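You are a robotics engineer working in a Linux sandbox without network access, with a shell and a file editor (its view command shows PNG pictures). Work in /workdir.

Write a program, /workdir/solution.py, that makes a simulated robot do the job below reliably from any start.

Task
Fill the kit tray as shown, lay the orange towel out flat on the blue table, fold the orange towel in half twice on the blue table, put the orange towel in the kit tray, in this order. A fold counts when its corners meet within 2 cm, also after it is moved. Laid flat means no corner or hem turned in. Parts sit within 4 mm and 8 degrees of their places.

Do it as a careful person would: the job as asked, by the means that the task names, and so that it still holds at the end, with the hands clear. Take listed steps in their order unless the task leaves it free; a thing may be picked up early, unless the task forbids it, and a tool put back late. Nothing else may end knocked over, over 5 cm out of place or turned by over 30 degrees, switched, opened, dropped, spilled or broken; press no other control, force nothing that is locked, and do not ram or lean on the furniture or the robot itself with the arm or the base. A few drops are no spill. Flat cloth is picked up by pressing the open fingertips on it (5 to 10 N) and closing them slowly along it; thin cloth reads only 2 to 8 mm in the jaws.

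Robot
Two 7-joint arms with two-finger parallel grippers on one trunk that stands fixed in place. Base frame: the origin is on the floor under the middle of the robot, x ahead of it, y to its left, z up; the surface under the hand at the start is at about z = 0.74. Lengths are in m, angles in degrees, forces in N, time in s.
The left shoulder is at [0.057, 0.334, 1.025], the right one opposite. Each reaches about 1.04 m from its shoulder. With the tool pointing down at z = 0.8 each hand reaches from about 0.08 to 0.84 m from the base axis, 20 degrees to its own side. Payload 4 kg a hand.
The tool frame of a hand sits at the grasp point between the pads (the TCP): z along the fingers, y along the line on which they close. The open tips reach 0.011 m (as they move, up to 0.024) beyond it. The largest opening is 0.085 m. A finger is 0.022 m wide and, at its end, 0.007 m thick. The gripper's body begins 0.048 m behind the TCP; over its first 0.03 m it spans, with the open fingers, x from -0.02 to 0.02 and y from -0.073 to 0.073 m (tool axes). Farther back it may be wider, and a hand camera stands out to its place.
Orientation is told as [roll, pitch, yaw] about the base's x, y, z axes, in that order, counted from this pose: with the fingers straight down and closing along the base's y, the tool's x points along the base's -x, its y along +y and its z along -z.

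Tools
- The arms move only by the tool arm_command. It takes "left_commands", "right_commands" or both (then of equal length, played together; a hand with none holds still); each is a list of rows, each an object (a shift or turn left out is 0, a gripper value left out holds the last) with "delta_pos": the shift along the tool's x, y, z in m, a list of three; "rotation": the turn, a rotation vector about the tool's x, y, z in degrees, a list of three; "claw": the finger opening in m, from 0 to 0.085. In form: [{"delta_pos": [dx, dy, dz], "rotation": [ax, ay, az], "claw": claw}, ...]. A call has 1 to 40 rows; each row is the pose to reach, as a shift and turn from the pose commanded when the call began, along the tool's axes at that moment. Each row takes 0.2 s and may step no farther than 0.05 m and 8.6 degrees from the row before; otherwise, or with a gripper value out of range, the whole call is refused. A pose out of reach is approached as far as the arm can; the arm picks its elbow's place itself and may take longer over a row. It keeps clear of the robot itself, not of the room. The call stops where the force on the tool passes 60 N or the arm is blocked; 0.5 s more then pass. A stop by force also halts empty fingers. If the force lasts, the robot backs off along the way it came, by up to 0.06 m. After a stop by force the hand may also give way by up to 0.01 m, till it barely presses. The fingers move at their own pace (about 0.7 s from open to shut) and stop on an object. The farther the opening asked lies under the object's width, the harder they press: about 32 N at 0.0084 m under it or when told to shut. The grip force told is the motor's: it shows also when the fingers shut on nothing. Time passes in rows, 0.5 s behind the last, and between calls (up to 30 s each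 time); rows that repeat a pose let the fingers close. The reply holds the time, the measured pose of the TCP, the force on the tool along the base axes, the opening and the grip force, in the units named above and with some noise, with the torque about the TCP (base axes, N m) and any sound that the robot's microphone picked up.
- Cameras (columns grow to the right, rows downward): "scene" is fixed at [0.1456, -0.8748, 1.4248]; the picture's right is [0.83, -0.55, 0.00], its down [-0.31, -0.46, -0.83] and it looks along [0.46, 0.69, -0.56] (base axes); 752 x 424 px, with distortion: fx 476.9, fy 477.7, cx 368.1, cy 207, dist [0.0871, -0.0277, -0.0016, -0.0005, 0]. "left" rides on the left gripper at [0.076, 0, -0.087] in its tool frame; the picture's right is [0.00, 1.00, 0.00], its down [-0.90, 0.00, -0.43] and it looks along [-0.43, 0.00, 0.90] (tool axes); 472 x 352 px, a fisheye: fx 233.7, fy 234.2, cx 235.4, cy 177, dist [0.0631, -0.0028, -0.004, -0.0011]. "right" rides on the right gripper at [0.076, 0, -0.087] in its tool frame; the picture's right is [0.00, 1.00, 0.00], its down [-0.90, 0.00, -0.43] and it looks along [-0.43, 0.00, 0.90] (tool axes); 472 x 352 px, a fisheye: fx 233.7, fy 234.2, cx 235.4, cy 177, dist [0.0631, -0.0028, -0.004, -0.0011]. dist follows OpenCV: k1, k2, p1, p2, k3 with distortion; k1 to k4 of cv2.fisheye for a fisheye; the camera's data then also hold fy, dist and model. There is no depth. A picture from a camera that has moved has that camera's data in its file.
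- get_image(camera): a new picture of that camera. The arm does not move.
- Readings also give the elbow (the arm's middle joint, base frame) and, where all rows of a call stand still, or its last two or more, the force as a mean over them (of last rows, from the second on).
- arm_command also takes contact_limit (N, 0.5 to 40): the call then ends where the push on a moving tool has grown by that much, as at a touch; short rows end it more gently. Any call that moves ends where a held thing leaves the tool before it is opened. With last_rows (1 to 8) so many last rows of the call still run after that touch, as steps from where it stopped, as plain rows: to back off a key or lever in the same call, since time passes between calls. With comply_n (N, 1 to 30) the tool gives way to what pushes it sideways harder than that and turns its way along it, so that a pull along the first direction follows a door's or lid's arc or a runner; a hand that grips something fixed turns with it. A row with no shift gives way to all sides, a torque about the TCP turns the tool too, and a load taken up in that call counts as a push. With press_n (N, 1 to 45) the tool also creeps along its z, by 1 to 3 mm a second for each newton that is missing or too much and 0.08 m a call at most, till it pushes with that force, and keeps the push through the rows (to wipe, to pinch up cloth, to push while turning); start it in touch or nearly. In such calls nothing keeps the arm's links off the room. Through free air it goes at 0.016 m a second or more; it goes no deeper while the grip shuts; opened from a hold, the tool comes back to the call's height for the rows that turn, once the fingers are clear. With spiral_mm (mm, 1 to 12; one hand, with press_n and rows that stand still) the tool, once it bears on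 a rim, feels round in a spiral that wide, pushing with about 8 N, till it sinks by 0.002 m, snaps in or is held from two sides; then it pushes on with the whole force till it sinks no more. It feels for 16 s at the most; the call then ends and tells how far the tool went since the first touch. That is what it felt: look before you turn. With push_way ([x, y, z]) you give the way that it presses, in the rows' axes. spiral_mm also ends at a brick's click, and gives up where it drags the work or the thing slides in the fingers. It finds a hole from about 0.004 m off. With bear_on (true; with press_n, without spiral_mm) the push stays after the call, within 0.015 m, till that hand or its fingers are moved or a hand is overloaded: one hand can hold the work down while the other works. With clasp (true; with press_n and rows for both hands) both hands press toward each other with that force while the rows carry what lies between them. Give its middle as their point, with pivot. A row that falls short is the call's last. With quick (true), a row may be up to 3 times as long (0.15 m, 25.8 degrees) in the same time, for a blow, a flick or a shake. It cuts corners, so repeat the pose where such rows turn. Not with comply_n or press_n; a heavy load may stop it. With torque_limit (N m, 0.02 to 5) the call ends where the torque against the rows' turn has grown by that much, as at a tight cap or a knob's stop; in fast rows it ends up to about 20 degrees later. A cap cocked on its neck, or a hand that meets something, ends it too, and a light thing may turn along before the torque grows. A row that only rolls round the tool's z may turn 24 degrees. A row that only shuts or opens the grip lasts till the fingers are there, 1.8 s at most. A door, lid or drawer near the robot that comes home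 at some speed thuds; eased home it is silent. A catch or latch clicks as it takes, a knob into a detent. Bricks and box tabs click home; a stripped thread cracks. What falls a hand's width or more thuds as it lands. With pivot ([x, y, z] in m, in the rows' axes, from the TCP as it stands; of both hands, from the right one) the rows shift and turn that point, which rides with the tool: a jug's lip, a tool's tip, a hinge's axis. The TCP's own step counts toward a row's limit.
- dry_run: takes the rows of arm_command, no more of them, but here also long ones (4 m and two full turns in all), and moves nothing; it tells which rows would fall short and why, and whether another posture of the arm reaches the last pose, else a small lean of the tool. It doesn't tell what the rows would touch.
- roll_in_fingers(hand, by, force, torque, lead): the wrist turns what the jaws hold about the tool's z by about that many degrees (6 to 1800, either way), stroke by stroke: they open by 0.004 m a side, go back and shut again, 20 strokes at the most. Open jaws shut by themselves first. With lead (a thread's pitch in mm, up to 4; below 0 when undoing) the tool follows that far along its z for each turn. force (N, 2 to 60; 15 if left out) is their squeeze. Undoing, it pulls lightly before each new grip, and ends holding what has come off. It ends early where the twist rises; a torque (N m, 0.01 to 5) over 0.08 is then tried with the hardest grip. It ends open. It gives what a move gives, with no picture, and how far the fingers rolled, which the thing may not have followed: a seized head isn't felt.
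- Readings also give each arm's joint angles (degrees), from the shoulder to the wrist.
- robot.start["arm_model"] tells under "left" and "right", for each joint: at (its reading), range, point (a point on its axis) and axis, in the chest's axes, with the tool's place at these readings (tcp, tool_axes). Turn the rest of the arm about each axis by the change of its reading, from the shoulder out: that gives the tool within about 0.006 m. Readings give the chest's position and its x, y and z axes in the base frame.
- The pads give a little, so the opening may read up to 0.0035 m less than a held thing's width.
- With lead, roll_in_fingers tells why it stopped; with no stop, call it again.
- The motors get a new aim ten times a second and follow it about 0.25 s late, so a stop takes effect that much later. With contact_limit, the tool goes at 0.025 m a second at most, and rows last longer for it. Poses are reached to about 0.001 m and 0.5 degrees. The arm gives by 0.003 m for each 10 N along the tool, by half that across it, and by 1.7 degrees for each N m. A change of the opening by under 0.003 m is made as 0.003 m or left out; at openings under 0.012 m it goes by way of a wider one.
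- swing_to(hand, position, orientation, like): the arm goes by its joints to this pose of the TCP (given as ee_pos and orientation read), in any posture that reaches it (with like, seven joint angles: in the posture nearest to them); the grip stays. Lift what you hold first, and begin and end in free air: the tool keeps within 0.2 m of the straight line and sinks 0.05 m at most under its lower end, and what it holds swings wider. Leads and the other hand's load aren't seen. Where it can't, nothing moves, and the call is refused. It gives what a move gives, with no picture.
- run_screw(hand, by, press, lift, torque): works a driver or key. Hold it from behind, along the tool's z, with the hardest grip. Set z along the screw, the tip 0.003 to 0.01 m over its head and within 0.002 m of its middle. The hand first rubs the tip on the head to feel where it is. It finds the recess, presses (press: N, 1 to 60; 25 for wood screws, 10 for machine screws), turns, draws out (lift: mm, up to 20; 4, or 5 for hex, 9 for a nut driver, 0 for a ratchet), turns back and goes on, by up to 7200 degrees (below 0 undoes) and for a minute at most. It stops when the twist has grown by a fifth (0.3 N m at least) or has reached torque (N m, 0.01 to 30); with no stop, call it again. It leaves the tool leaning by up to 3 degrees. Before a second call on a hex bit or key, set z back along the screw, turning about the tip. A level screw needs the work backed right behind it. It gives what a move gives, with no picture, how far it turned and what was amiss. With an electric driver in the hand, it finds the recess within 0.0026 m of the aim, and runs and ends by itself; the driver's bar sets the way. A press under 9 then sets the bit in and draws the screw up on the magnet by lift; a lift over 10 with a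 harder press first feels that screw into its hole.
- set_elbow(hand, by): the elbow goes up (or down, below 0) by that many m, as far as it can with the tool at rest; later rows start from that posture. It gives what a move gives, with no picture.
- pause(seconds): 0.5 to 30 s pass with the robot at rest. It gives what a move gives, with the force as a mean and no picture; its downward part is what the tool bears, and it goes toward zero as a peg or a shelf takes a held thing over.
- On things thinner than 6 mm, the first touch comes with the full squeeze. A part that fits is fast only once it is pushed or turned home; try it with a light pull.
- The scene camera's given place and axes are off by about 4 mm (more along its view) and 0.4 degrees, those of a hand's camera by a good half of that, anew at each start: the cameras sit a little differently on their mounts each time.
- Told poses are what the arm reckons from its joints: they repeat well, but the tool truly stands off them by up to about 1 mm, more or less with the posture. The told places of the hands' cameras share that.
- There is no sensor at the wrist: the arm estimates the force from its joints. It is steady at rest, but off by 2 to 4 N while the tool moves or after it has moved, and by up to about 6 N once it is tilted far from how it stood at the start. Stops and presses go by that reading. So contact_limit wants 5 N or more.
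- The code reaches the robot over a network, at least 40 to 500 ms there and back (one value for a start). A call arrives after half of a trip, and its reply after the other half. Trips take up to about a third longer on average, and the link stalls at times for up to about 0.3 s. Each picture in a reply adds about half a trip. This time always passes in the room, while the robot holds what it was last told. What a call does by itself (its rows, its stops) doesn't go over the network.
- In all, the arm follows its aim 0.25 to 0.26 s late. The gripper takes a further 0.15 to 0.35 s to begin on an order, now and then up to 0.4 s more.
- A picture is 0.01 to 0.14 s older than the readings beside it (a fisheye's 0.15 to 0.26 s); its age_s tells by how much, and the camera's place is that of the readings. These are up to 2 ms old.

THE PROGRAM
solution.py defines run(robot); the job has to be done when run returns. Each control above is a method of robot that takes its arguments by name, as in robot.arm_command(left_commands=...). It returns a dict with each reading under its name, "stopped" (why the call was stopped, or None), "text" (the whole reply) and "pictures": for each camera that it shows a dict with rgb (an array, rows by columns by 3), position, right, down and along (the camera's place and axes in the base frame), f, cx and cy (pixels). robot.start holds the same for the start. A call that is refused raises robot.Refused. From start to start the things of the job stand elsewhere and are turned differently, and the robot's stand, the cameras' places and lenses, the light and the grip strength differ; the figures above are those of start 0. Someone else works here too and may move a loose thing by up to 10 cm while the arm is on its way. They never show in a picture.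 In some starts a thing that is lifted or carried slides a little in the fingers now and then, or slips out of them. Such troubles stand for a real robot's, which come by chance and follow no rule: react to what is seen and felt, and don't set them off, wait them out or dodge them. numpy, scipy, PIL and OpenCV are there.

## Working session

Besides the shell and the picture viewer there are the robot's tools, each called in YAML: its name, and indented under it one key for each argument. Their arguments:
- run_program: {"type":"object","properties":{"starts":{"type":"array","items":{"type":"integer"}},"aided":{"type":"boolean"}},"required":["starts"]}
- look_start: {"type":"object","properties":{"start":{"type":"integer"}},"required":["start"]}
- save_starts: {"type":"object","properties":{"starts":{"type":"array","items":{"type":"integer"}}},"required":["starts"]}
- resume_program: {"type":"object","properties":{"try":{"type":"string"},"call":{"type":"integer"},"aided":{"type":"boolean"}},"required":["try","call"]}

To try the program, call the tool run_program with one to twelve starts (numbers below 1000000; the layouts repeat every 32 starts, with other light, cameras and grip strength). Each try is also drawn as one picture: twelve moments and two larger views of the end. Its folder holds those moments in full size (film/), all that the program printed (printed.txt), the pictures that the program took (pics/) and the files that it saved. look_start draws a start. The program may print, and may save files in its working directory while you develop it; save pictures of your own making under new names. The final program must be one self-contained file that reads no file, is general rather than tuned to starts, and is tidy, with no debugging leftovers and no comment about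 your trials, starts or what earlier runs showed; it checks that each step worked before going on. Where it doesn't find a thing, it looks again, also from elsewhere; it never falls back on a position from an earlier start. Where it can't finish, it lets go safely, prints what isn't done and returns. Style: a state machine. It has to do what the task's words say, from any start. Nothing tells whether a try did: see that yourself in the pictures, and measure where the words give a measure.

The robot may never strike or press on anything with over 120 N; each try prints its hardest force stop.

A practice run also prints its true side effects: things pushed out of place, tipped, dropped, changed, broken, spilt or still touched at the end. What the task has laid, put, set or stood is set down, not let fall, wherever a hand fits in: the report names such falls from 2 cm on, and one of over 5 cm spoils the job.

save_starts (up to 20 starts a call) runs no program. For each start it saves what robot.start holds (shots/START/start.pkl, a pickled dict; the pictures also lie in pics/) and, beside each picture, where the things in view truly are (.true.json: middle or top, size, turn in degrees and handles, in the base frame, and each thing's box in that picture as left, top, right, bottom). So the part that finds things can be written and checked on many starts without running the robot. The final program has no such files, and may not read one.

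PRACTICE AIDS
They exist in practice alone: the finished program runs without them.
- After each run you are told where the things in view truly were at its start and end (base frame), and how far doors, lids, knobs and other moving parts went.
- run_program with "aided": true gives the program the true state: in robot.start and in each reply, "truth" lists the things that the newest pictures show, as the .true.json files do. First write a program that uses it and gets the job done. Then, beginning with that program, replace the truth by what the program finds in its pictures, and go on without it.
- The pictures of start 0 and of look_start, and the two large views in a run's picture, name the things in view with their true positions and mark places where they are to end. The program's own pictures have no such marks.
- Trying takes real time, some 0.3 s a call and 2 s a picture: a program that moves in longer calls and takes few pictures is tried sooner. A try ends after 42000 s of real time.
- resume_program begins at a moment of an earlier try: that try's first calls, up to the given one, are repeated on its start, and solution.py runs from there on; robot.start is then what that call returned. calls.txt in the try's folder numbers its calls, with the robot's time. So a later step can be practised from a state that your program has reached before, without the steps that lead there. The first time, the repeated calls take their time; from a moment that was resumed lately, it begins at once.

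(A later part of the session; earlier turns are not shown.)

```bash
cd /workdir && grep -E "==|table_top|towel" /tmp/all.txt | sed 's/cam.*//' | paste - - - | cut -c1-200; python3 -c "
import json,pickle,numpy as np
for s in range(32):
    th={}
    for c in ['scene','left','right']:
        for t in json.load(open(f'shots/{s}/pics/000_{c}.true.json'))['things']:
            th[t['name']+('_top' if 'top' in t else '')]=t
    if len(th)<8 or any(t.get('tilt',0) for t in th.values()): print(s, list(th))
    print(s, th['orange towel']['own_corners'])
"
```

```text
== 0 	    orange towel [0.661, 0.061, 0.76] None None  0.36 0.816	    blue table_top [0.744, -0.11, 0.74] [1.28, 0.728] -90.0   
== 1 	    orange towel [0.589, 0.009, 0.759] None None  0.37 0.818	    blue table_top [0.744, -0.16, 0.74] [1.28, 0.728] -90.0   
== 2 	    orange towel [0.495, 0.636, 0.76] None None  0.34 0.815	    blue table_top [0.674, 0.59, 0.74] [1.28, 0.728] -45.0   
== 3 	    orange towel [0.59, 0.073, 0.76] None None  0.35 0.815	    blue table_top [0.744, -0.11, 0.74] [1.28, 0.728] -90.0   
== 4 	    orange towel [0.73, 0.123, 0.76] None None  0.34 0.816	    blue table_top [0.794, -0.06, 0.74] [1.28, 0.728] -90.0   
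== 5 	    orange towel [0.692, 0.166, 0.76] None None  0.35 0.813	    blue table_top [0.794, -0.01, 0.74] [1.28, 0.728] -90.0   
== 6 	    orange towel [0.682, -0.016, 0.759] None None  0.36 0.816	    blue table_top [0.794, -0.16, 0.74] [1.28, 0.728] -90.0   
== 7 	    orange towel [0.667, 0.198, 0.76] None None  0.36 0.815	    blue table_top [0.744, -0.01, 0.74] [1.28, 0.728] -90.0   
== 8 	    orange towel [0.647, 0.055, 0.76] None None  0.35 0.816	    blue table_top [0.744, -0.11, 0.74] [1.28, 0.728] -90.0   
== 9 	    orange towel [0.628, 0.052, 0.76] None None  0.35 0.818	    blue table_top [0.744, -0.11, 0.74] [1.28, 0.728] -90.0   
== 10 	    orange towel [0.673, 0.144, 0.76] None None  0.34 0.815	    blue table_top [0.744, -0.06, 0.74] [1.28, 0.728] -90.0   
== 11 	    orange towel [0.679, 0.124, 0.76] None None  0.36 0.817	    blue table_top [0.794, -0.06, 0.74] [1.28, 0.728] -90.0   
== 12 	    orange towel [0.767, 0.047, 0.76] None None  0.35 0.814	    blue table_top [0.844, -0.11, 0.74] [1.28, 0.728] -90.0   
== 13 	    orange towel [0.747, 0.222, 0.761] None None  0.35 0.82	    blue table_top [0.844, -0.01, 0.74] [1.28, 0.728] -90.0   
== 14 	    orange towel [0.634, 0.036, 0.76] None None  0.35 0.817	    blue table_top [0.744, -0.11, 0.74] [1.28, 0.728] -90.0   
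== 15 	    orange towel [0.671, 0.072, 0.76] None None  0.36 0.815	    blue table_top [0.794, -0.06, 0.74] [1.28, 0.728] -90.0   
== 16 	    orange towel [0.719, 0.194, 0.76] None None  0.35 0.816	    blue table_top [0.794, -0.01, 0.74] [1.28, 0.728] -90.0   
== 17 	    orange towel [0.706, -0.001, 0.76] None None  0.35 0.815	    blue table_top [0.794, -0.16, 0.74] [1.28, 0.728] -90.0   
== 18 	    orange towel [0.607, -0.036, 0.76] None None  0.36 0.82	    blue table_top [0.744, -0.21, 0.74] [1.28, 0.728] -90.0   
== 19 	    orange towel [0.625, 0.18, 0.76] None None  0.36 0.815	    blue table_top [0.744, -0.01, 0.74] [1.28, 0.728] -90.0   
== 20 	    orange towel [0.712, 0.057, 0.759] None None  0.35 0.813	    blue table_top [0.794, -0.11, 0.74] [1.28, 0.728] -90.0   
== 21 	    orange towel [0.649, 0.238, 0.759] None None  0.36 0.814	    blue table_top [0.744, 0.04, 0.74] [1.28, 0.728] -90.0   
== 22 	    orange towel [0.661, 0.164, 0.759] None None  0.36 0.816	    blue table_top [0.744, -0.06, 0.74] [1.28, 0.728] -90.0   
== 23 	    orange towel [0.616, 0.044, 0.76] None None  0.36 0.819	    blue table_top [0.744, -0.11, 0.74] [1.28, 0.728] -90.0   
== 24 	    orange towel [0.668, 0.114, 0.759] None None  0.39 0.814	    blue table_top [0.744, -0.11, 0.74] [1.28, 0.728] -90.0   
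== 25 	    orange towel [0.609, 0.004, 0.76] None None  0.35 0.817	    blue table_top [0.744, -0.16, 0.74] [1.28, 0.728] -90.0   
== 26 	    orange towel [0.739, 0.081, 0.759] None None  0.35 0.814	    blue table_top [0.844, -0.11, 0.74] [1.28, 0.728] -90.0   
== 27 	    orange towel [0.683, 0.106, 0.76] None None  0.34 0.815	    blue table_top [0.794, -0.06, 0.74] [1.28, 0.728] -90.0   
== 28 	    orange towel [0.633, 0.089, 0.76] None None  0.34 0.815	    blue table_top [0.744, -0.11, 0.74] [1.28, 0.728] -90.0   
== 29 	    orange towel [0.612, 0.015, 0.759] None None  0.35 0.813	    blue table_top [0.744, -0.16, 0.74] [1.28, 0.728] -90.0   
== 30 	    orange towel [0.66, 0.089, 0.76] None None  0.35 0.818	    blue table_top [0.794, -0.06, 0.74] [1.28, 0.728] -90.0   
== 31 	    orange towel [0.643, -0.006, 0.76] None None  0.35 0.815	    blue table_top [0.744, -0.16, 0.74] [1.28, 0.728] -90.0   
0 [[0.711, 0.133, 0.743], [0.746, -0.009, 0.748], [0.653, -0.071, 0.743], [0.568, 0.214, 0.743]]
1 [[0.638, 0.081, 0.744], [0.676, -0.061, 0.744], [0.561, -0.133, 0.752], [0.501, 0.169, 0.743]]
2 [[0.462, 0.721, 0.743], [0.599, 0.671, 0.746], [0.599, 0.555, 0.743], [0.325, 0.64, 0.743]]
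3 [[0.64, 0.145, 0.743], [0.676, 0.006, 0.746], [0.58, -0.06, 0.743], [0.502, 0.189, 0.743]]
4 [[0.767, 0.205, 0.743], [0.826, 0.071, 0.745], [0.745, -0.007, 0.743], [0.608, 0.215, 0.743]]
5 [[0.737, 0.238, 0.743], [0.777, 0.097, 0.747], [0.676, 0.033, 0.743], [0.599, 0.279, 0.743]]
6 [[0.718, 0.059, 0.743], [0.77, -0.082, 0.743], [0.681, -0.147, 0.743], [0.583, 0.133, 0.743]]
7 [[0.713, 0.27, 0.743], [0.752, 0.132, 0.746], [0.66, 0.066, 0.743], [0.574, 0.352, 0.743]]
8 [[0.697, 0.145, 0.745], [0.744, 0.004, 0.743], [0.683, -0.07, 0.743], [0.518, 0.176, 0.743]]
9 [[0.67, 0.138, 0.744], [0.726, 0.0, 0.744], [0.638, -0.09, 0.758], [0.52, 0.183, 0.743]]
10 [[0.721, 0.217, 0.744], [0.757, 0.077, 0.747], [0.675, 0.015, 0.743], [0.569, 0.265, 0.743]]
11 [[0.727, 0.196, 0.744], [0.765, 0.055, 0.744], [0.653, -0.015, 0.752], [0.59, 0.248, 0.743]]
12 [[0.814, 0.124, 0.744], [0.853, -0.023, 0.745], [0.767, -0.088, 0.758], [0.677, 0.193, 0.743]]
13 [[0.808, 0.299, 0.745], [0.834, 0.156, 0.743], [0.751, 0.086, 0.758], [0.658, 0.363, 0.743]]
14 [[0.698, 0.1, 0.745], [0.712, -0.045, 0.744], [0.601, -0.1, 0.757], [0.564, 0.162, 0.743]]
15 [[0.719, 0.143, 0.744], [0.756, 0.001, 0.744], [0.656, -0.064, 0.743], [0.579, 0.229, 0.743]]
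16 [[0.757, 0.282, 0.744], [0.819, 0.148, 0.746], [0.757, 0.075, 0.743], [0.593, 0.315, 0.743]]
17 [[0.722, 0.058, 0.743], [0.811, -0.032, 0.748], [0.75, -0.125, 0.743], [0.57, 0.11, 0.743]]
18 [[0.657, 0.05, 0.745], [0.707, -0.083, 0.745], [0.635, -0.171, 0.758], [0.482, 0.088, 0.743]]
19 [[0.665, 0.256, 0.743], [0.72, 0.123, 0.746], [0.622, 0.044, 0.743], [0.524, 0.33, 0.743]]
20 [[0.752, 0.111, 0.743], [0.792, -0.021, 0.744], [0.706, -0.078, 0.754], [0.628, 0.207, 0.743]]
21 [[0.712, 0.305, 0.745], [0.726, 0.159, 0.743], [0.618, 0.103, 0.757], [0.581, 0.401, 0.743]]
22 [[0.724, 0.226, 0.743], [0.72, 0.072, 0.743], [0.623, 0.04, 0.743], [0.618, 0.335, 0.743]]
23 [[0.663, 0.132, 0.743], [0.714, -0.007, 0.745], [0.637, -0.095, 0.76], [0.492, 0.169, 0.743]]
24 [[0.709, 0.177, 0.743], [0.752, 0.041, 0.743], [0.653, -0.019, 0.743], [0.564, 0.273, 0.743]]
25 [[0.646, 0.087, 0.745], [0.71, -0.039, 0.747], [0.64, -0.121, 0.743], [0.486, 0.13, 0.743]]
26 [[0.779, 0.163, 0.743], [0.833, 0.027, 0.749], [0.762, -0.043, 0.743], [0.625, 0.218, 0.743]]
27 [[0.719, 0.189, 0.743], [0.781, 0.057, 0.747], [0.699, -0.025, 0.743], [0.564, 0.206, 0.743]]
28 [[0.681, 0.133, 0.743], [0.698, -0.002, 0.748], [0.614, -0.042, 0.757], [0.573, 0.249, 0.743]]
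29 [[0.654, 0.09, 0.743], [0.7, -0.05, 0.747], [0.602, -0.12, 0.743], [0.517, 0.12, 0.743]]
30 [[0.702, 0.175, 0.743], [0.758, 0.038, 0.744], [0.669, -0.053, 0.756], [0.548, 0.218, 0.743]]
31 [[0.689, 0.038, 0.743], [0.708, -0.099, 0.745], [0.626, -0.136, 0.757], [0.574, 0.157, 0.743]]
```

View /workdir/view/scenes0.png

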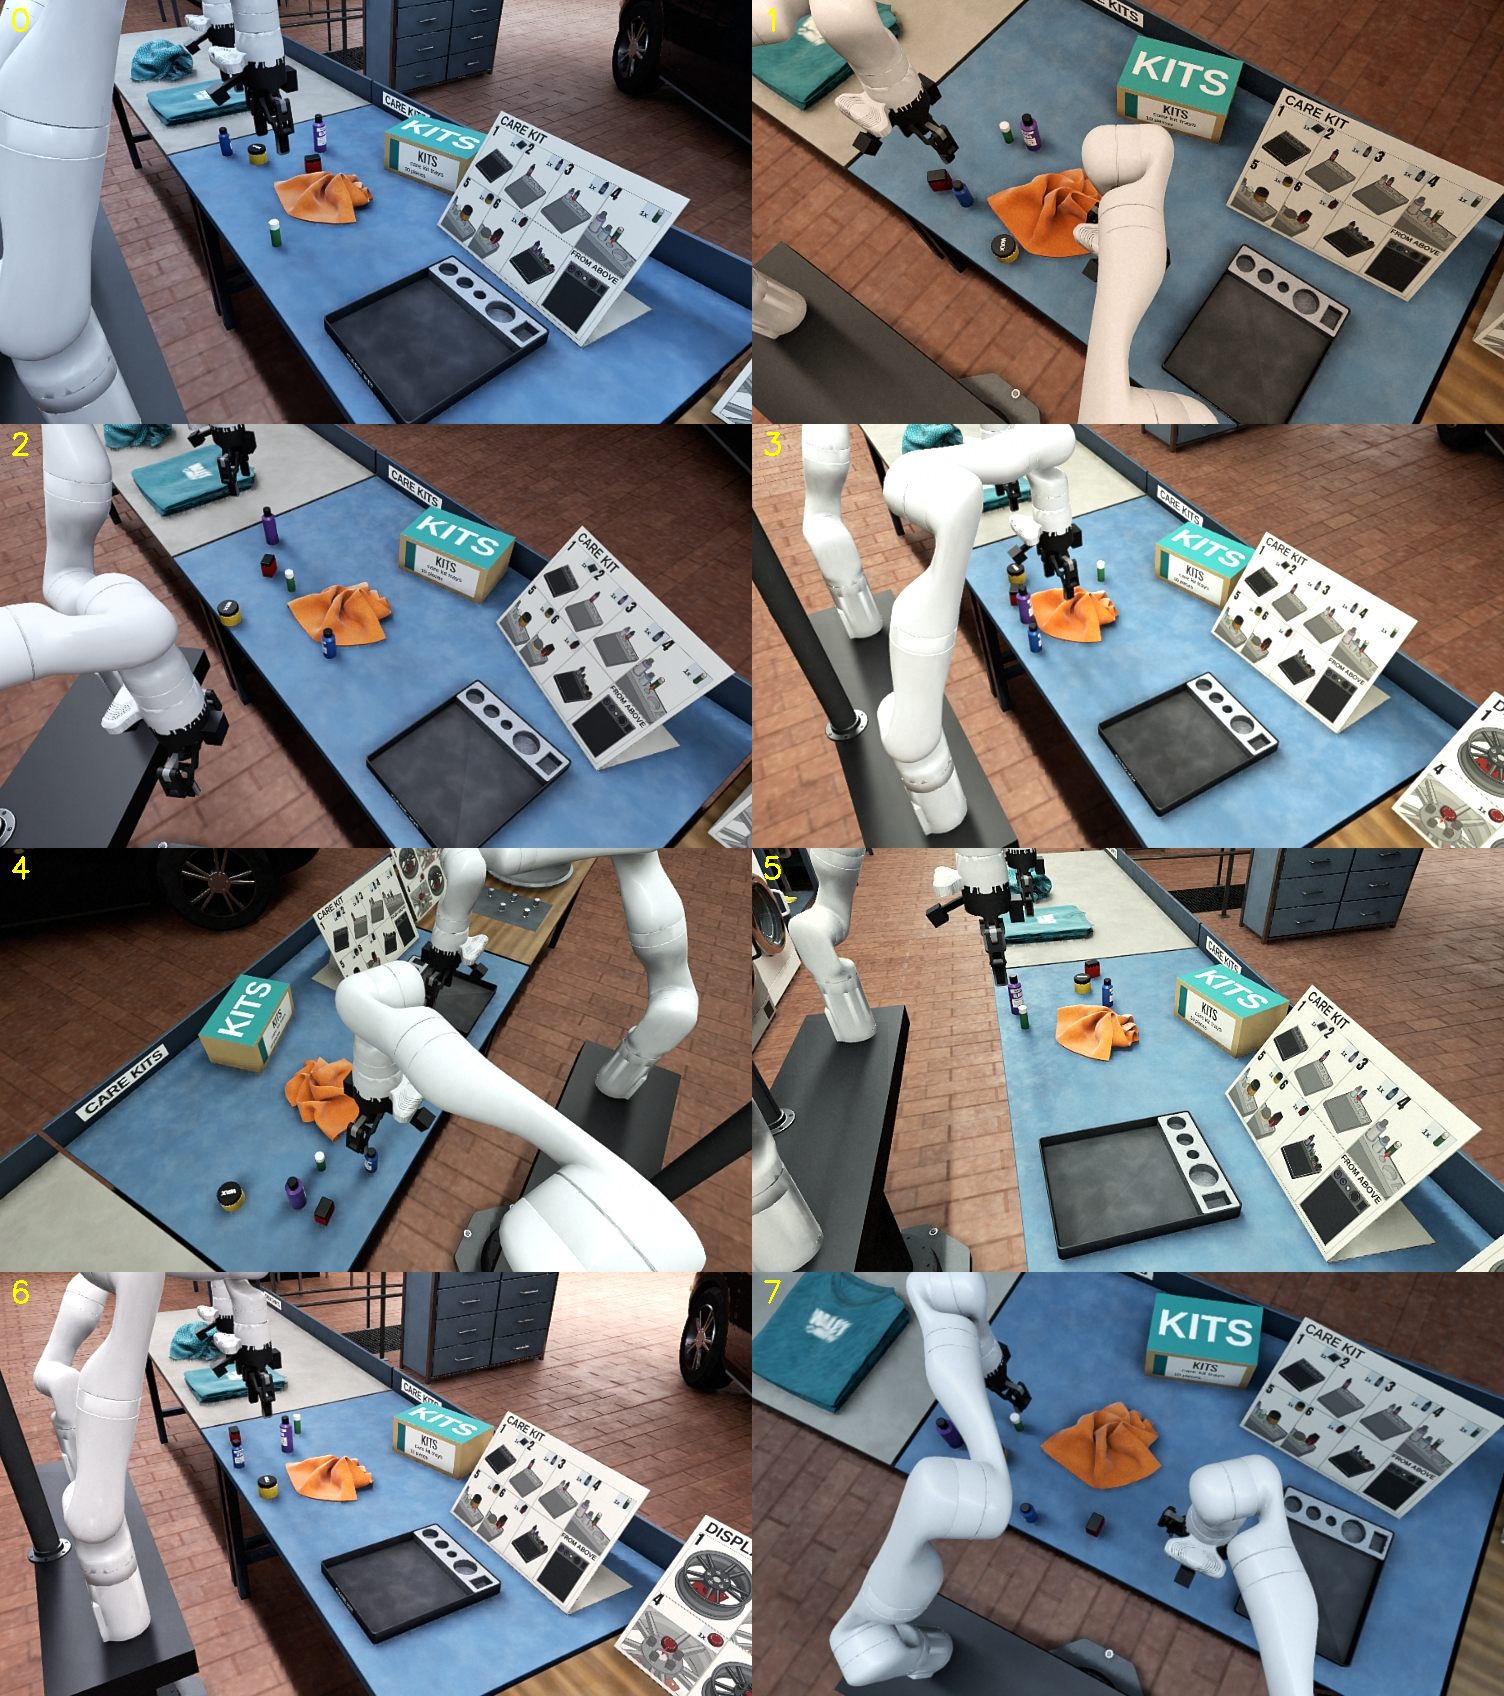

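View /workdir/view/scenes2.png

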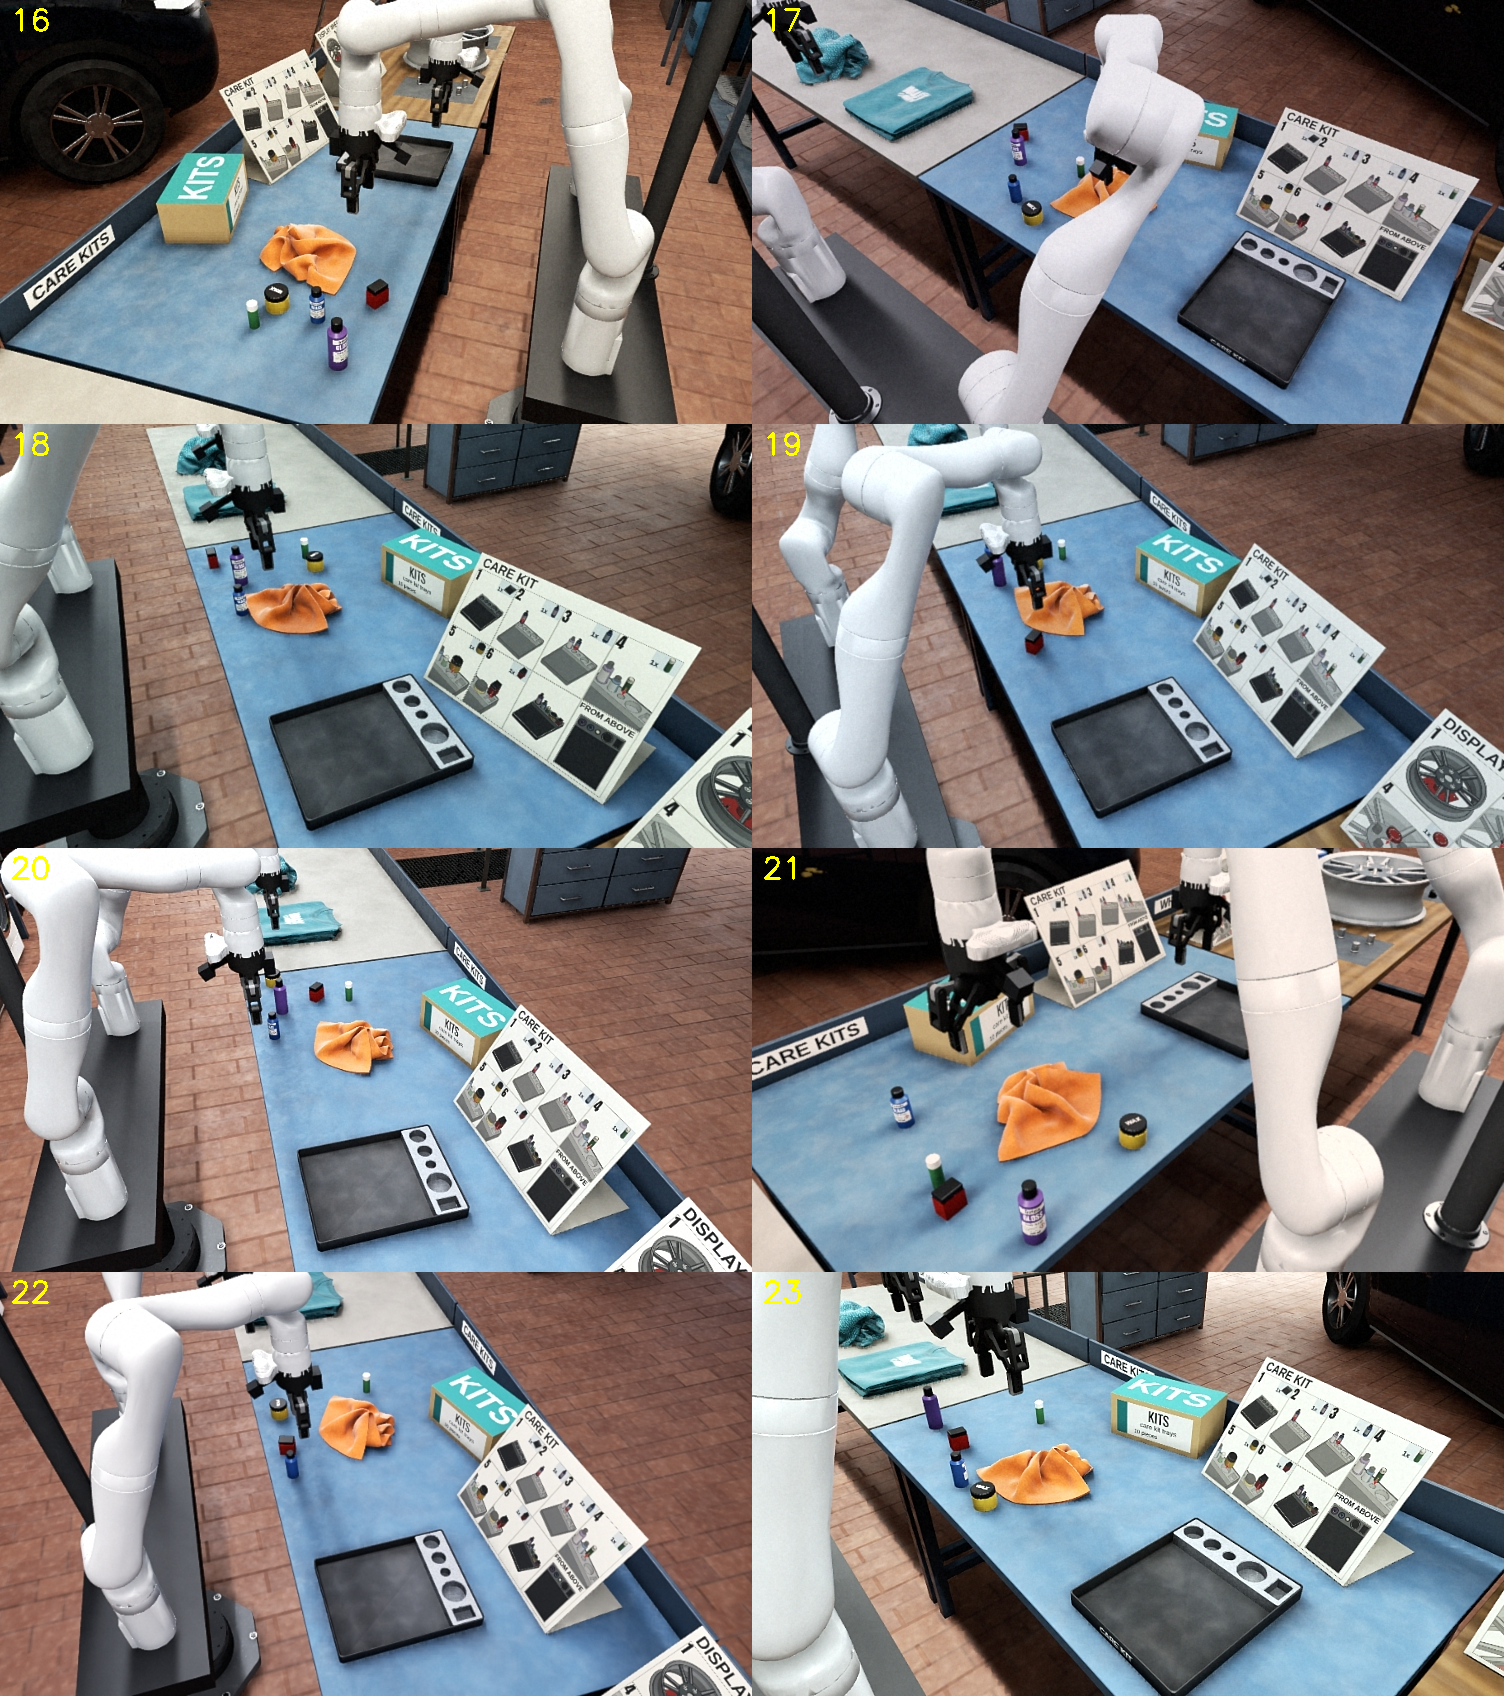

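```bash
cd /workdir && mkdir -p dev && cat > solution.py <<'EOF'
import numpy as np, time, pickle
from scipy.spatial.transform import Rotation as Rot
R0=np.array([[-1.,0,0],[0,1,0],[0,0,-1]])
def rmat(rpy): return Rot.from_euler('xyz',rpy,degrees=True).as_matrix()@R0
def run(robot):
    st={'r':robot.start}
    print([a for a in dir(robot) if not a.startswith('_')])
    def move(hand,p,rpy,**kw):
        r=st['r']; p0=np.array(r[hand+'_ee_pos']); Ra=rmat(r[hand+'_orientation']); Rb=rmat(rpy)
        d=Ra.T@(np.array(p)-p0); rv=Rot.from_matrix(Ra.T@Rb).as_rotvec(degrees=True)
        n=int(max(np.linalg.norm(d)/0.04,np.linalg.norm(rv)/7))+1
        rows=[{'delta_pos':list(d*(i+1)/n),'rotation':list(rv*(i+1)/n)} for i in range(n)]
        t=time.time()
        st['r']=robot.arm_command(**{hand+'_commands':rows},**kw)
        print('move',time.time()-t,st['r']['text'],list(st['r']['pictures']))
    def pic(c):
        t=time.time()
        r=robot.get_image(camera=c)
        print('pic',time.time()-t,list(r.keys()),r['text'])
        print(r.get('truth'))
    move('right',[0.70,-0.42,1.0],[0,-25,0]); pic('right')
    move('right',[0.76,-0.36,0.93],[0,-40,0]); pic('right')
    move('right',[0.76,-0.54,0.88],[0,-40,0]); pic('right')
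    move('right',[0.68,-0.445,0.88],[0,0,0]); pic('right'); pic('scene')
    r=robot.dry_run(right_commands=[{'delta_pos':[0,0.9,0]}])
    print({k:v for k,v in r.items() if k!='pictures'})
    r=robot.dry_run(right_commands=[{'delta_pos':[0,0.2,0]}])
    print({k:v for k,v in r.items() if k!='pictures'})
EOF
```

```text
(no output)
```

run_program:
  starts: [0]
  aided: true

```text
start 0: the program ran to its end; ended at 9 s after 11 calls; force stops 0; side effects: none; picture: runs/004_start0/film.png
truly, at the start (base frame, m): gloss bottle middle [0.771, 0.319, 0.798], turned 16.0 degrees; rain repellent bottle middle [0.522, 0.451, 0.783], turned 104.0 degrees; scent vial middle [0.456, -0.041, 0.773], turned 102.0 degrees; wax pot middle [0.582, 0.357, 0.764], turned 113.0 degrees; applicator block middle [0.687, 0.208, 0.766], turned -104.0 degrees; orange towel middle [0.661, 0.061, 0.76], its own corners [[0.711, 0.133, 0.743], [0.746, -0.009, 0.748], [0.653, -0.071, 0.743], [0.568, 0.214, 0.743]], 36% lying open; blue table top [0.744, -0.11, 0.74], turned -90.0 degrees; kit tray top [0.545, -0.445, 0.744], turned -90.0 degrees
truly, at the end (base frame, m): gloss bottle middle [0.771, 0.319, 0.798], turned 16.0 degrees; rain repellent bottle middle [0.522, 0.451, 0.783], turned 104.0 degrees; scent vial middle [0.456, -0.041, 0.773], turned 102.0 degrees; wax pot middle [0.582, 0.357, 0.764], turned 113.0 degrees; applicator block middle [0.687, 0.208, 0.766], turned -104.0 degrees; orange towel middle [0.661, 0.061, 0.76], its own corners [[0.711, 0.133, 0.743], [0.746, -0.009, 0.748], [0.653, -0.071, 0.743], [0.568, 0.214, 0.743]], 36% lying open; blue table top [0.744, -0.11, 0.74], turned -90.0 degrees; kit tray top [0.545, -0.445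, 0.744], turned -90.0 degrees; kit tray middle [0.58, -0.445, 0.756], turned -90.0 degrees; leaflet middle [0.888, -0.408, 0.873], turned -94.0 degrees
me': 'applicator block', 'centre': [0.687, 0.208, 0.766], 'size': [0.028, 0.042, 0.052], 'yaw': -104.0, 'tilt': 0, 'foot_top_z': [0.74, 0.792]}, {'name': 'orange towel', 'centre': [0.661, 0.061, 0.76], 'corners': [[0.759, 0.086, 0.747], [0.568, 0.214, 0.743], [0.531, 0.047, 0.743], [0.653, -0.071, 0.743]], 'top_z': 0.816, 'own_corners': [[0.711, 0.133, 0.743], [0.746, -0.009, 0.748], [0.653, -0.071, 0.743], [0.568, 0.214, 0.743]], 'lies_open': 0.36}, {'name': 'blue table', 'top': [0.744, -0.11, 0.74], 'size': [1.28, 0.728], 'yaw': -90.0}, {'name': 'kit tray', 'top': [0.545, -0.445, 0.744], 'size': [0.242, 0.24], 'yaw': -90.0}, {'name': 'kit tray', 'centre': [0.58, -0.445, 0.756], 'size': [0.252, 0.32, 0.032], 'yaw': -90.0, 'tilt': 0, 'foot_top_z': [0.74, 0.772]}, {'name': 'leaflet', 'centre': [0.888, -0.408, 0.873], 'size': [0.42, 0.193, 0.265], 'yaw': -94.0, 'tilt': 0, 'foot_top_z': [0.74, 1.005]}]}
{'stopped': None, 'text': 'every row is in reach', 'every row is in reach': '', 'truth': [{'name': 'gloss bottle', 'centre': [0.771, 0.319, 0.798], 'size': [0.038, 0.038, 0.117], 'yaw': 16.0, 'tilt': 0, 'foot_top_z': [0.74, 0.857]}, {'name': 'rain repellent bottle', 'centre': [0.522, 0.451, 0.783], 'size': [0.032, 0.032, 0.086], 'yaw': 104.0, 'tilt': 0, 'foot_top_z': [0.74, 0.826]}, {'name': 'scent vial', 'centre': [0.456, -0.041, 0.773], 'size': [0.022, 0.022, 0.066], 'yaw': 102.0, 'tilt': 0, 'foot_top_z': [0.74, 0.806]}, {'name': 'wax pot', 'centre': [0.582, 0.357, 0.764], 'size': [0.052, 0.052, 0.048], 'yaw': 113.0, 'tilt': 0, 'foot_top_z': [0.74, 0.788]}, {'name': 'applicator block', 'centre': [0.687, 0.208, 0.766], 'size':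 [0.028, 0.042, 0.052], 'yaw': -104.0, 'tilt': 0, 'foot_top_z': [0.74, 0.792]}, {'name': 'orange towel', 'centre': [0.661, 0.061, 0.76], 'corners': [[0.759, 0.086, 0.747], [0.568, 0.214, 0.743], [0.531, 0.047, 0.743], [0.653, -0.071, 0.743]], 'top_z': 0.816, 'own_corners': [[0.711, 0.133, 0.743], [0.746, -0.009, 0.748], [0.653, -0.071, 0.743], [0.568, 0.214, 0.743]], 'lies_open': 0.36}, {'name': 'blue table', 'top': [0.744, -0.11, 0.74], 'size': [1.28, 0.728], 'yaw': -90.0}, {'name': 'kit tray', 'top': [0.545, -0.445, 0.744], 'size': [0.242, 0.24], 'yaw': -90.0}, {'name': 'kit tray', 'centre': [0.58, -0.445, 0.756], 'size': [0.252, 0.32, 0.032], 'yaw': -90.0, 'tilt': 0, 'foot_top_z': [0.74, 0.772]}, {'name': 'leaflet', 'centre': [0.888, -0.408, 0.873], 'size': [0.42, 0.193, 0.265], 'yaw': -94.0, 'tilt': 0, 'foot_top_z': [0.74, 1.005]}]}
```

```bash
cd /workdir && ls -R runs/004_start0 | head -50; cat runs/004_start0/calls.txt; cut -c1-400 runs/004_start0/printed.txt | head -50
```

```text
runs/004_start0:
calls.txt
film
film.png
pics
printed.txt
solution.py

runs/004_start0/film:
00_0s.png
01_0s.png
02_6s.png
03_6s.png
04_6s.png
05_6s.png
06_9s.png
07_9s.png
08_9s.png
09_9s.png
10_9s.png
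11_9s.png

runs/004_start0/pics:
000_left.json
000_left.png
000_right.json
000_right.png
000_scene.json
000_scene.png
002_right.json
002_right.png
004_right.json
004_right.png
007_right.json
007_right.png
009_right.json
009_right.png
010_scene.json
010_scene.png
1 2.6 s arm_command
2 2.8 s get_image
3 4.4 s arm_command
4 4.6 s get_image
5 6.3 s arm_command
6 6.5 s get_image
7 8.5 s arm_command
8 8.7 s get_image
9 8.9 s get_image
10 9.2 s dry_run
11 9.4 s dry_run
['Refused', 'start']
move 1.4691855907440186 time: 2.6
left_ee_pos: [0.534, 0.3289, 0.9981]
left_orientation: [-0.1, -0.1, 0.0]
left_contact_force: [-0.8, 1.0, 0.0]
left_torque: [-0.13, -0.13, -0.01]
left_width: 0.0852
left_grasp_force: 0.1
left_joint angles: [-38.4, 45.5, -76.9, 82.4, 44.1, 86.0, 143.1]
left_elbow: [0.2849, 0.522, 1.324]
right_ee_pos: [0.7006, -0.4201, 1.0004]
right_orientation: [0.1, -24.7, 0.1]
right_contact_force: [-2.2, -1.1, -0.1]
right_torque: [0.12, -0.24, -0.01]
right_width: 0.0852
right_grasp_force: 0.1
right_joint angles: [-32.2, 37.6, -40.2, 76.0, 28.4, 50.5, 169.8]
right_elbow: [0.271, -0.4709, 1.3608]
right joints allow a turn about the tool's z of: [360.0, -20.0]
chest position: [0.0002, -0.0, 1.0248]
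chest axes: [[1.0, -0.0001, 0.0], [0.0001, 1.0, 0.0], [0.0, 0.0, 1.0]] []
pic 0.7569253444671631 ['stopped', 'text', 'taken', 'truth', 'pictures'] taken
[{'name': 'gloss bottle', 'centre': [0.771, 0.319, 0.798], 'size': [0.038, 0.038, 0.117], 'yaw': 16.0, 'tilt': 0, 'foot_top_z': [0.74, 0.857]}, {'name': 'rain repellent bottle', 'centre': [0.522, 0.451, 0.783], 'size': [0.032, 0.032, 0.086], 'yaw': 104.0, 'tilt': 0, 'foot_top_z': [0.74, 0.826]}, {'name': 'scent vial', 'centre': [0.456, -0.041, 0.773], 'size': [0.022, 0.022, 0.066], 'yaw': 102.0, '
move 0.8893821239471436 time: 4.4
left_ee_pos: [0.534, 0.3291, 0.9981]
left_orientation: [0.0, -0.1, 0.0]
left_contact_force: [-1.4, 0.3, -0.4]
left_torque: [0.0, -0.23, 0.0]
left_width: 0.0852
left_grasp_force: 0.0
left_joint angles: [-38.4, 45.5, -76.8, 82.4, 44.1, 86.0, 143.1]
left_elbow: [0.2849, 0.522, 1.324]
right_ee_pos: [0.7595, -0.3603, 0.9308]
right_orientation: [-0.3, -40.3, 0.0]
right_contact_force: [-1.1, 0.1, -1.6]
right_torque: [-0.16, -0.23, -0.15]
right_width: 0.0852
right_grasp_force: 0.0
right_joint angles: [-17.6, 39.4, -23.1, 90.6, 47.6, 16.0, 142.4]
right_elbow: [0.3109, -0.4162, 1.3511]
right joints allow a turn about the tool's z of: [360.0, -50.0]
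chest position: [0.0002, -0.0, 1.0248]
chest axes: [[1.0, 0.0001, 0.0], [-0.0001, 1.0, 0.0], [0.0, 0.0, 1.0]] []
pic 0.6008045673370361 ['stopped', 'text', 'taken', 'truth', 'pictures'] taken
[{'name': 'gloss bottle', 'centre': [0.771, 0.319, 0.798], 'size': [0.038, 0.038, 0.117], 'yaw': 16.0, 'tilt': 0, 'foot_top_z': [0.74, 0.857]}, {'name': 'rain repellent bottle', 'centre': [0.522, 0.451, 0.783], 'size': [0.032, 0.032, 0.086], 'yaw': 104.0, 'tilt': 0, 'foot_top_z': [0.74, 0.826]}, {'name': 'scent vial', 'centre': [0.456, -0.041, 0.773], 'size': [0.022, 0.022, 0.066], 'yaw': 102.0, '
move 1.0038912296295166 time: 6.3
left_ee_pos: [0.5341, 0.3289, 0.998]
left_orientation: [-0.1, -0.1, 0.0]
left_contact_force: [-1.4, 0.2, -0.6]
left_torque: [0.02, -0.2, 0.04]
```

```bash
cd /workdir && cat > dev/mont.py <<'EOF'
import sys,cv2,numpy as np
# usage: mont.py out cols scale files...
out,cols,sc=sys.argv[1],int(sys.argv[2]),float(sys.argv[3])
ims=[]
for f in sys.argv[4:]:
    im=cv2.imread(f); im=cv2.resize(im,None,fx=sc,fy=sc,interpolation=cv2.INTER_CUBIC if sc>1 else cv2.INTER_AREA)
    parts=f.split('/')
    cv2.putText(im,(parts[1]+' ' if len(parts)>2 else '')+parts[-1][:-4],(3,14),0,0.45,(0,255,255),1); ims.append(im)
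H=max(i.shape[0] for i in ims);W=max(i.shape[1] for i in ims)
ims=[np.pad(i,((0,H-i.shape[0]),(0,W-i.shape[1]),(0,0))) for i in ims]
while len(ims)%cols: ims.append(np.zeros_like(ims[0]))
cv2.imwrite(out,np.vstack([np.hstack(ims[i:i+cols]) for i in range(0,len(ims),cols)]))
EOF
python3 dev/mont.py view/a.png 2 1.8 runs/004_start0/pics/00{2,4,7,9}_right.png
```

```text
(no output)
```

View /workdir/view/a.png

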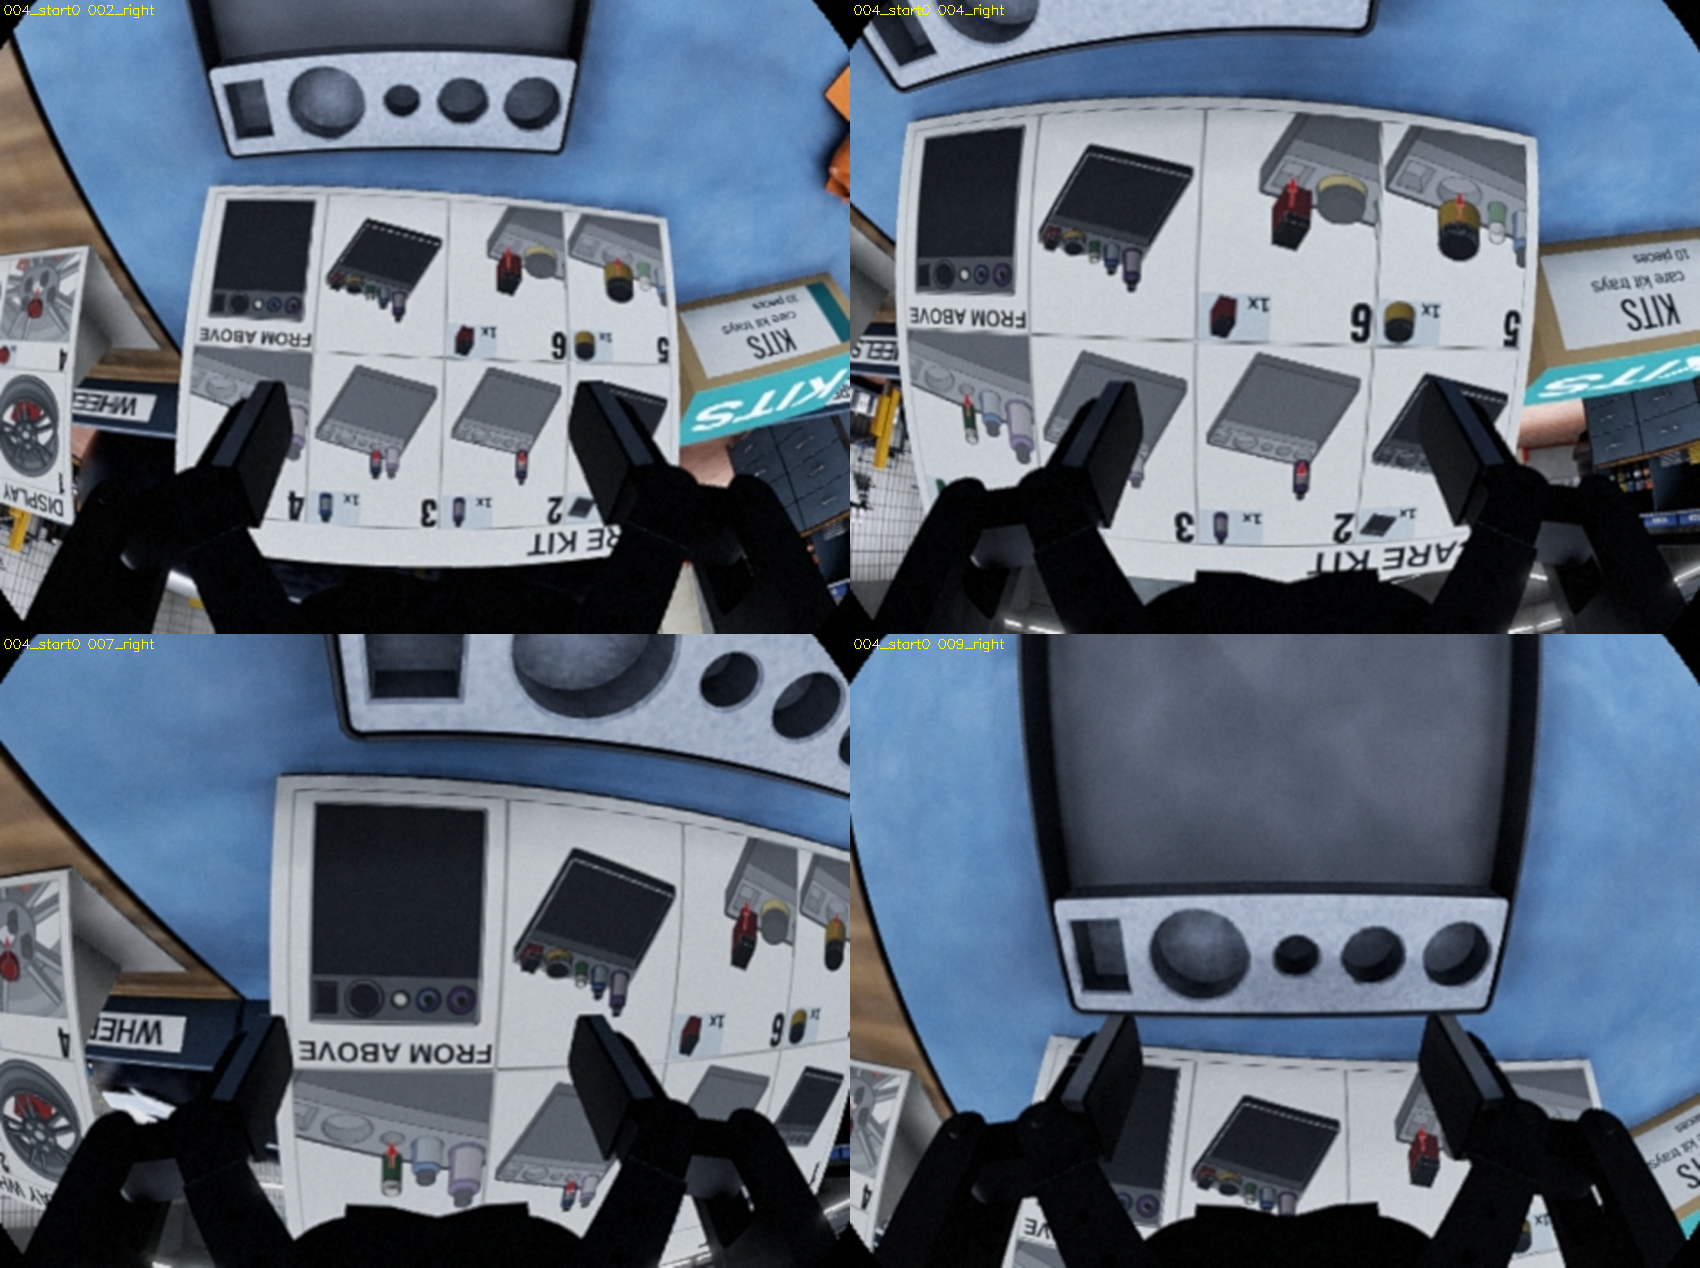

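```bash
cd /workdir
cat > dev/lib0.py <<'EOF'
import numpy as np, time, pickle, cv2
from scipy.spatial.transform import Rotation as Rot
R0=np.array([[-1.,0,0],[0,1,0],[0,0,-1]])
def rmat(rpy): return Rot.from_euler('xyz',rpy,degrees=True).as_matrix()@R0
def tip(w): return 0.011+np.sqrt(0.0575**2-(w/2-0.0055)**2)-0.044
class B:
    def __init__(s,robot):
        s.robot=robot; s.r=robot.start
        if 'left_ee_pos' not in s.r: s.r=robot.pause(seconds=0.5)
        s.truth=s.r.get('truth')
    def pose(s,h): return np.array(s.r[h+'_ee_pos']),rmat(s.r[h+'_orientation'])
    def move(s,step=0.04,rstep=7,hold=0,n=None,**kw):
        tg={h:kw.pop(h) for h in ('left','right') if h in kw}
        D={};N=1
        for h,t in tg.items():
            p0,Ra=s.pose(h)
            p=p0 if t[0] is None else np.array(t[0]); Rb=Ra if t[1] is None else (rmat(t[1]) if np.ndim(t[1])==1 else t[1])
            d=Ra.T@(p-p0); rv=Rot.from_matrix(Ra.T@Rb).as_rotvec(degrees=True)
            D[h]=(d,rv,t[2] if len(t)>2 else None,s.r[h+'_width'])
            N=max(N,int(max(np.linalg.norm(d)/step,np.linalg.norm(rv)/rstep))+1)
        if n: N=max(N,n)
        N=min(N,40-hold)
        for h,(d,rv,c,w) in D.items():
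            rows=[]
            for i in list(range(N))+[N-1]*hold:
                f=(i+1)/N
                row={'delta_pos':list(d*f),'rotation':list(rv*f)}
                if c is not None: row['claw']=float(np.clip(w+(c-w)*f,0,0.085)) if n else c
                rows.append(row)
            kw[h+'_commands']=rows
        t=time.time()
        s.r=s.robot.arm_command(**kw); s.truth=s.r.get('truth')
        for h in tg: s.show(h)
        return s.r
    def show(s,h):
        r=s.r
        ex=[l for l in r['text'].split('\n') if not l.startswith(('left_','right_','chest','time'))]
        print(r['time'],h[0],r[h+'_ee_pos'],r[h+'_orientation'],'F',r[h+'_contact_force'],'w',r[h+'_width'],r[h+'_grasp_force'],'q',[round(q) for q in r[h+'_joint angles']],r['stopped'] or '',ex or '')
    def pic(s,c):
        r=s.robot.get_image(camera=c); s.truth=r.get('truth'); return r['pictures'][c]
    def thing(s,n):
        return next((t for t in s.truth if t['name']==n),None)
    def towel(s):
        t=s.thing('orange towel'); print('towel',t['own_corners'],t['lies_open'],t['top_z'],{k:v for k,v in t.items() if k not in('own_corners','lies_open','top_z','corners','name')}); return np.array(t['own_corners'])
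EOF
cat > dev/e1.py <<'EOF'
def run(robot):
    b=B(robot)
    c=b.towel(); m=np.array(b.thing('orange towel')['centre'])
    b.move(left=([0.45,0.35,1.05],[0,0,100]),right=([0.45,-0.35,1.05],[0,0,-100]))
    b.move(left=([m[0]-0.03,m[1],0.93],[0,25,180]),right=([0.67,-0.395,0.87],[0,25,-179]))
    b.pic('left');b.pic('right');b.pic('scene')
    b.move(left=([m[0]-0.0,m[1],0.88],[0,25,180]),right=([0.70,-0.395,0.83],[0,25,-179]))
    b.pic('left');b.pic('right')
    b.move(left=([m[0]+0.05,m[1],0.9],[0,0,180]),right=([0.70,-0.395,0.83],[0,25,-135]))
    b.pic('left');b.pic('right');b.pic('scene')
    b.move(left=([m[0]-0.05,m[1],0.9],[0,45,180],0.0),right=([0.70,-0.395,0.83],[0,25,-135],0.04),hold=3)
    b.pic('left');b.pic('right');b.pic('scene')
EOF
cat dev/lib0.py dev/e1.py > solution.py
```

```text
(no output)
```

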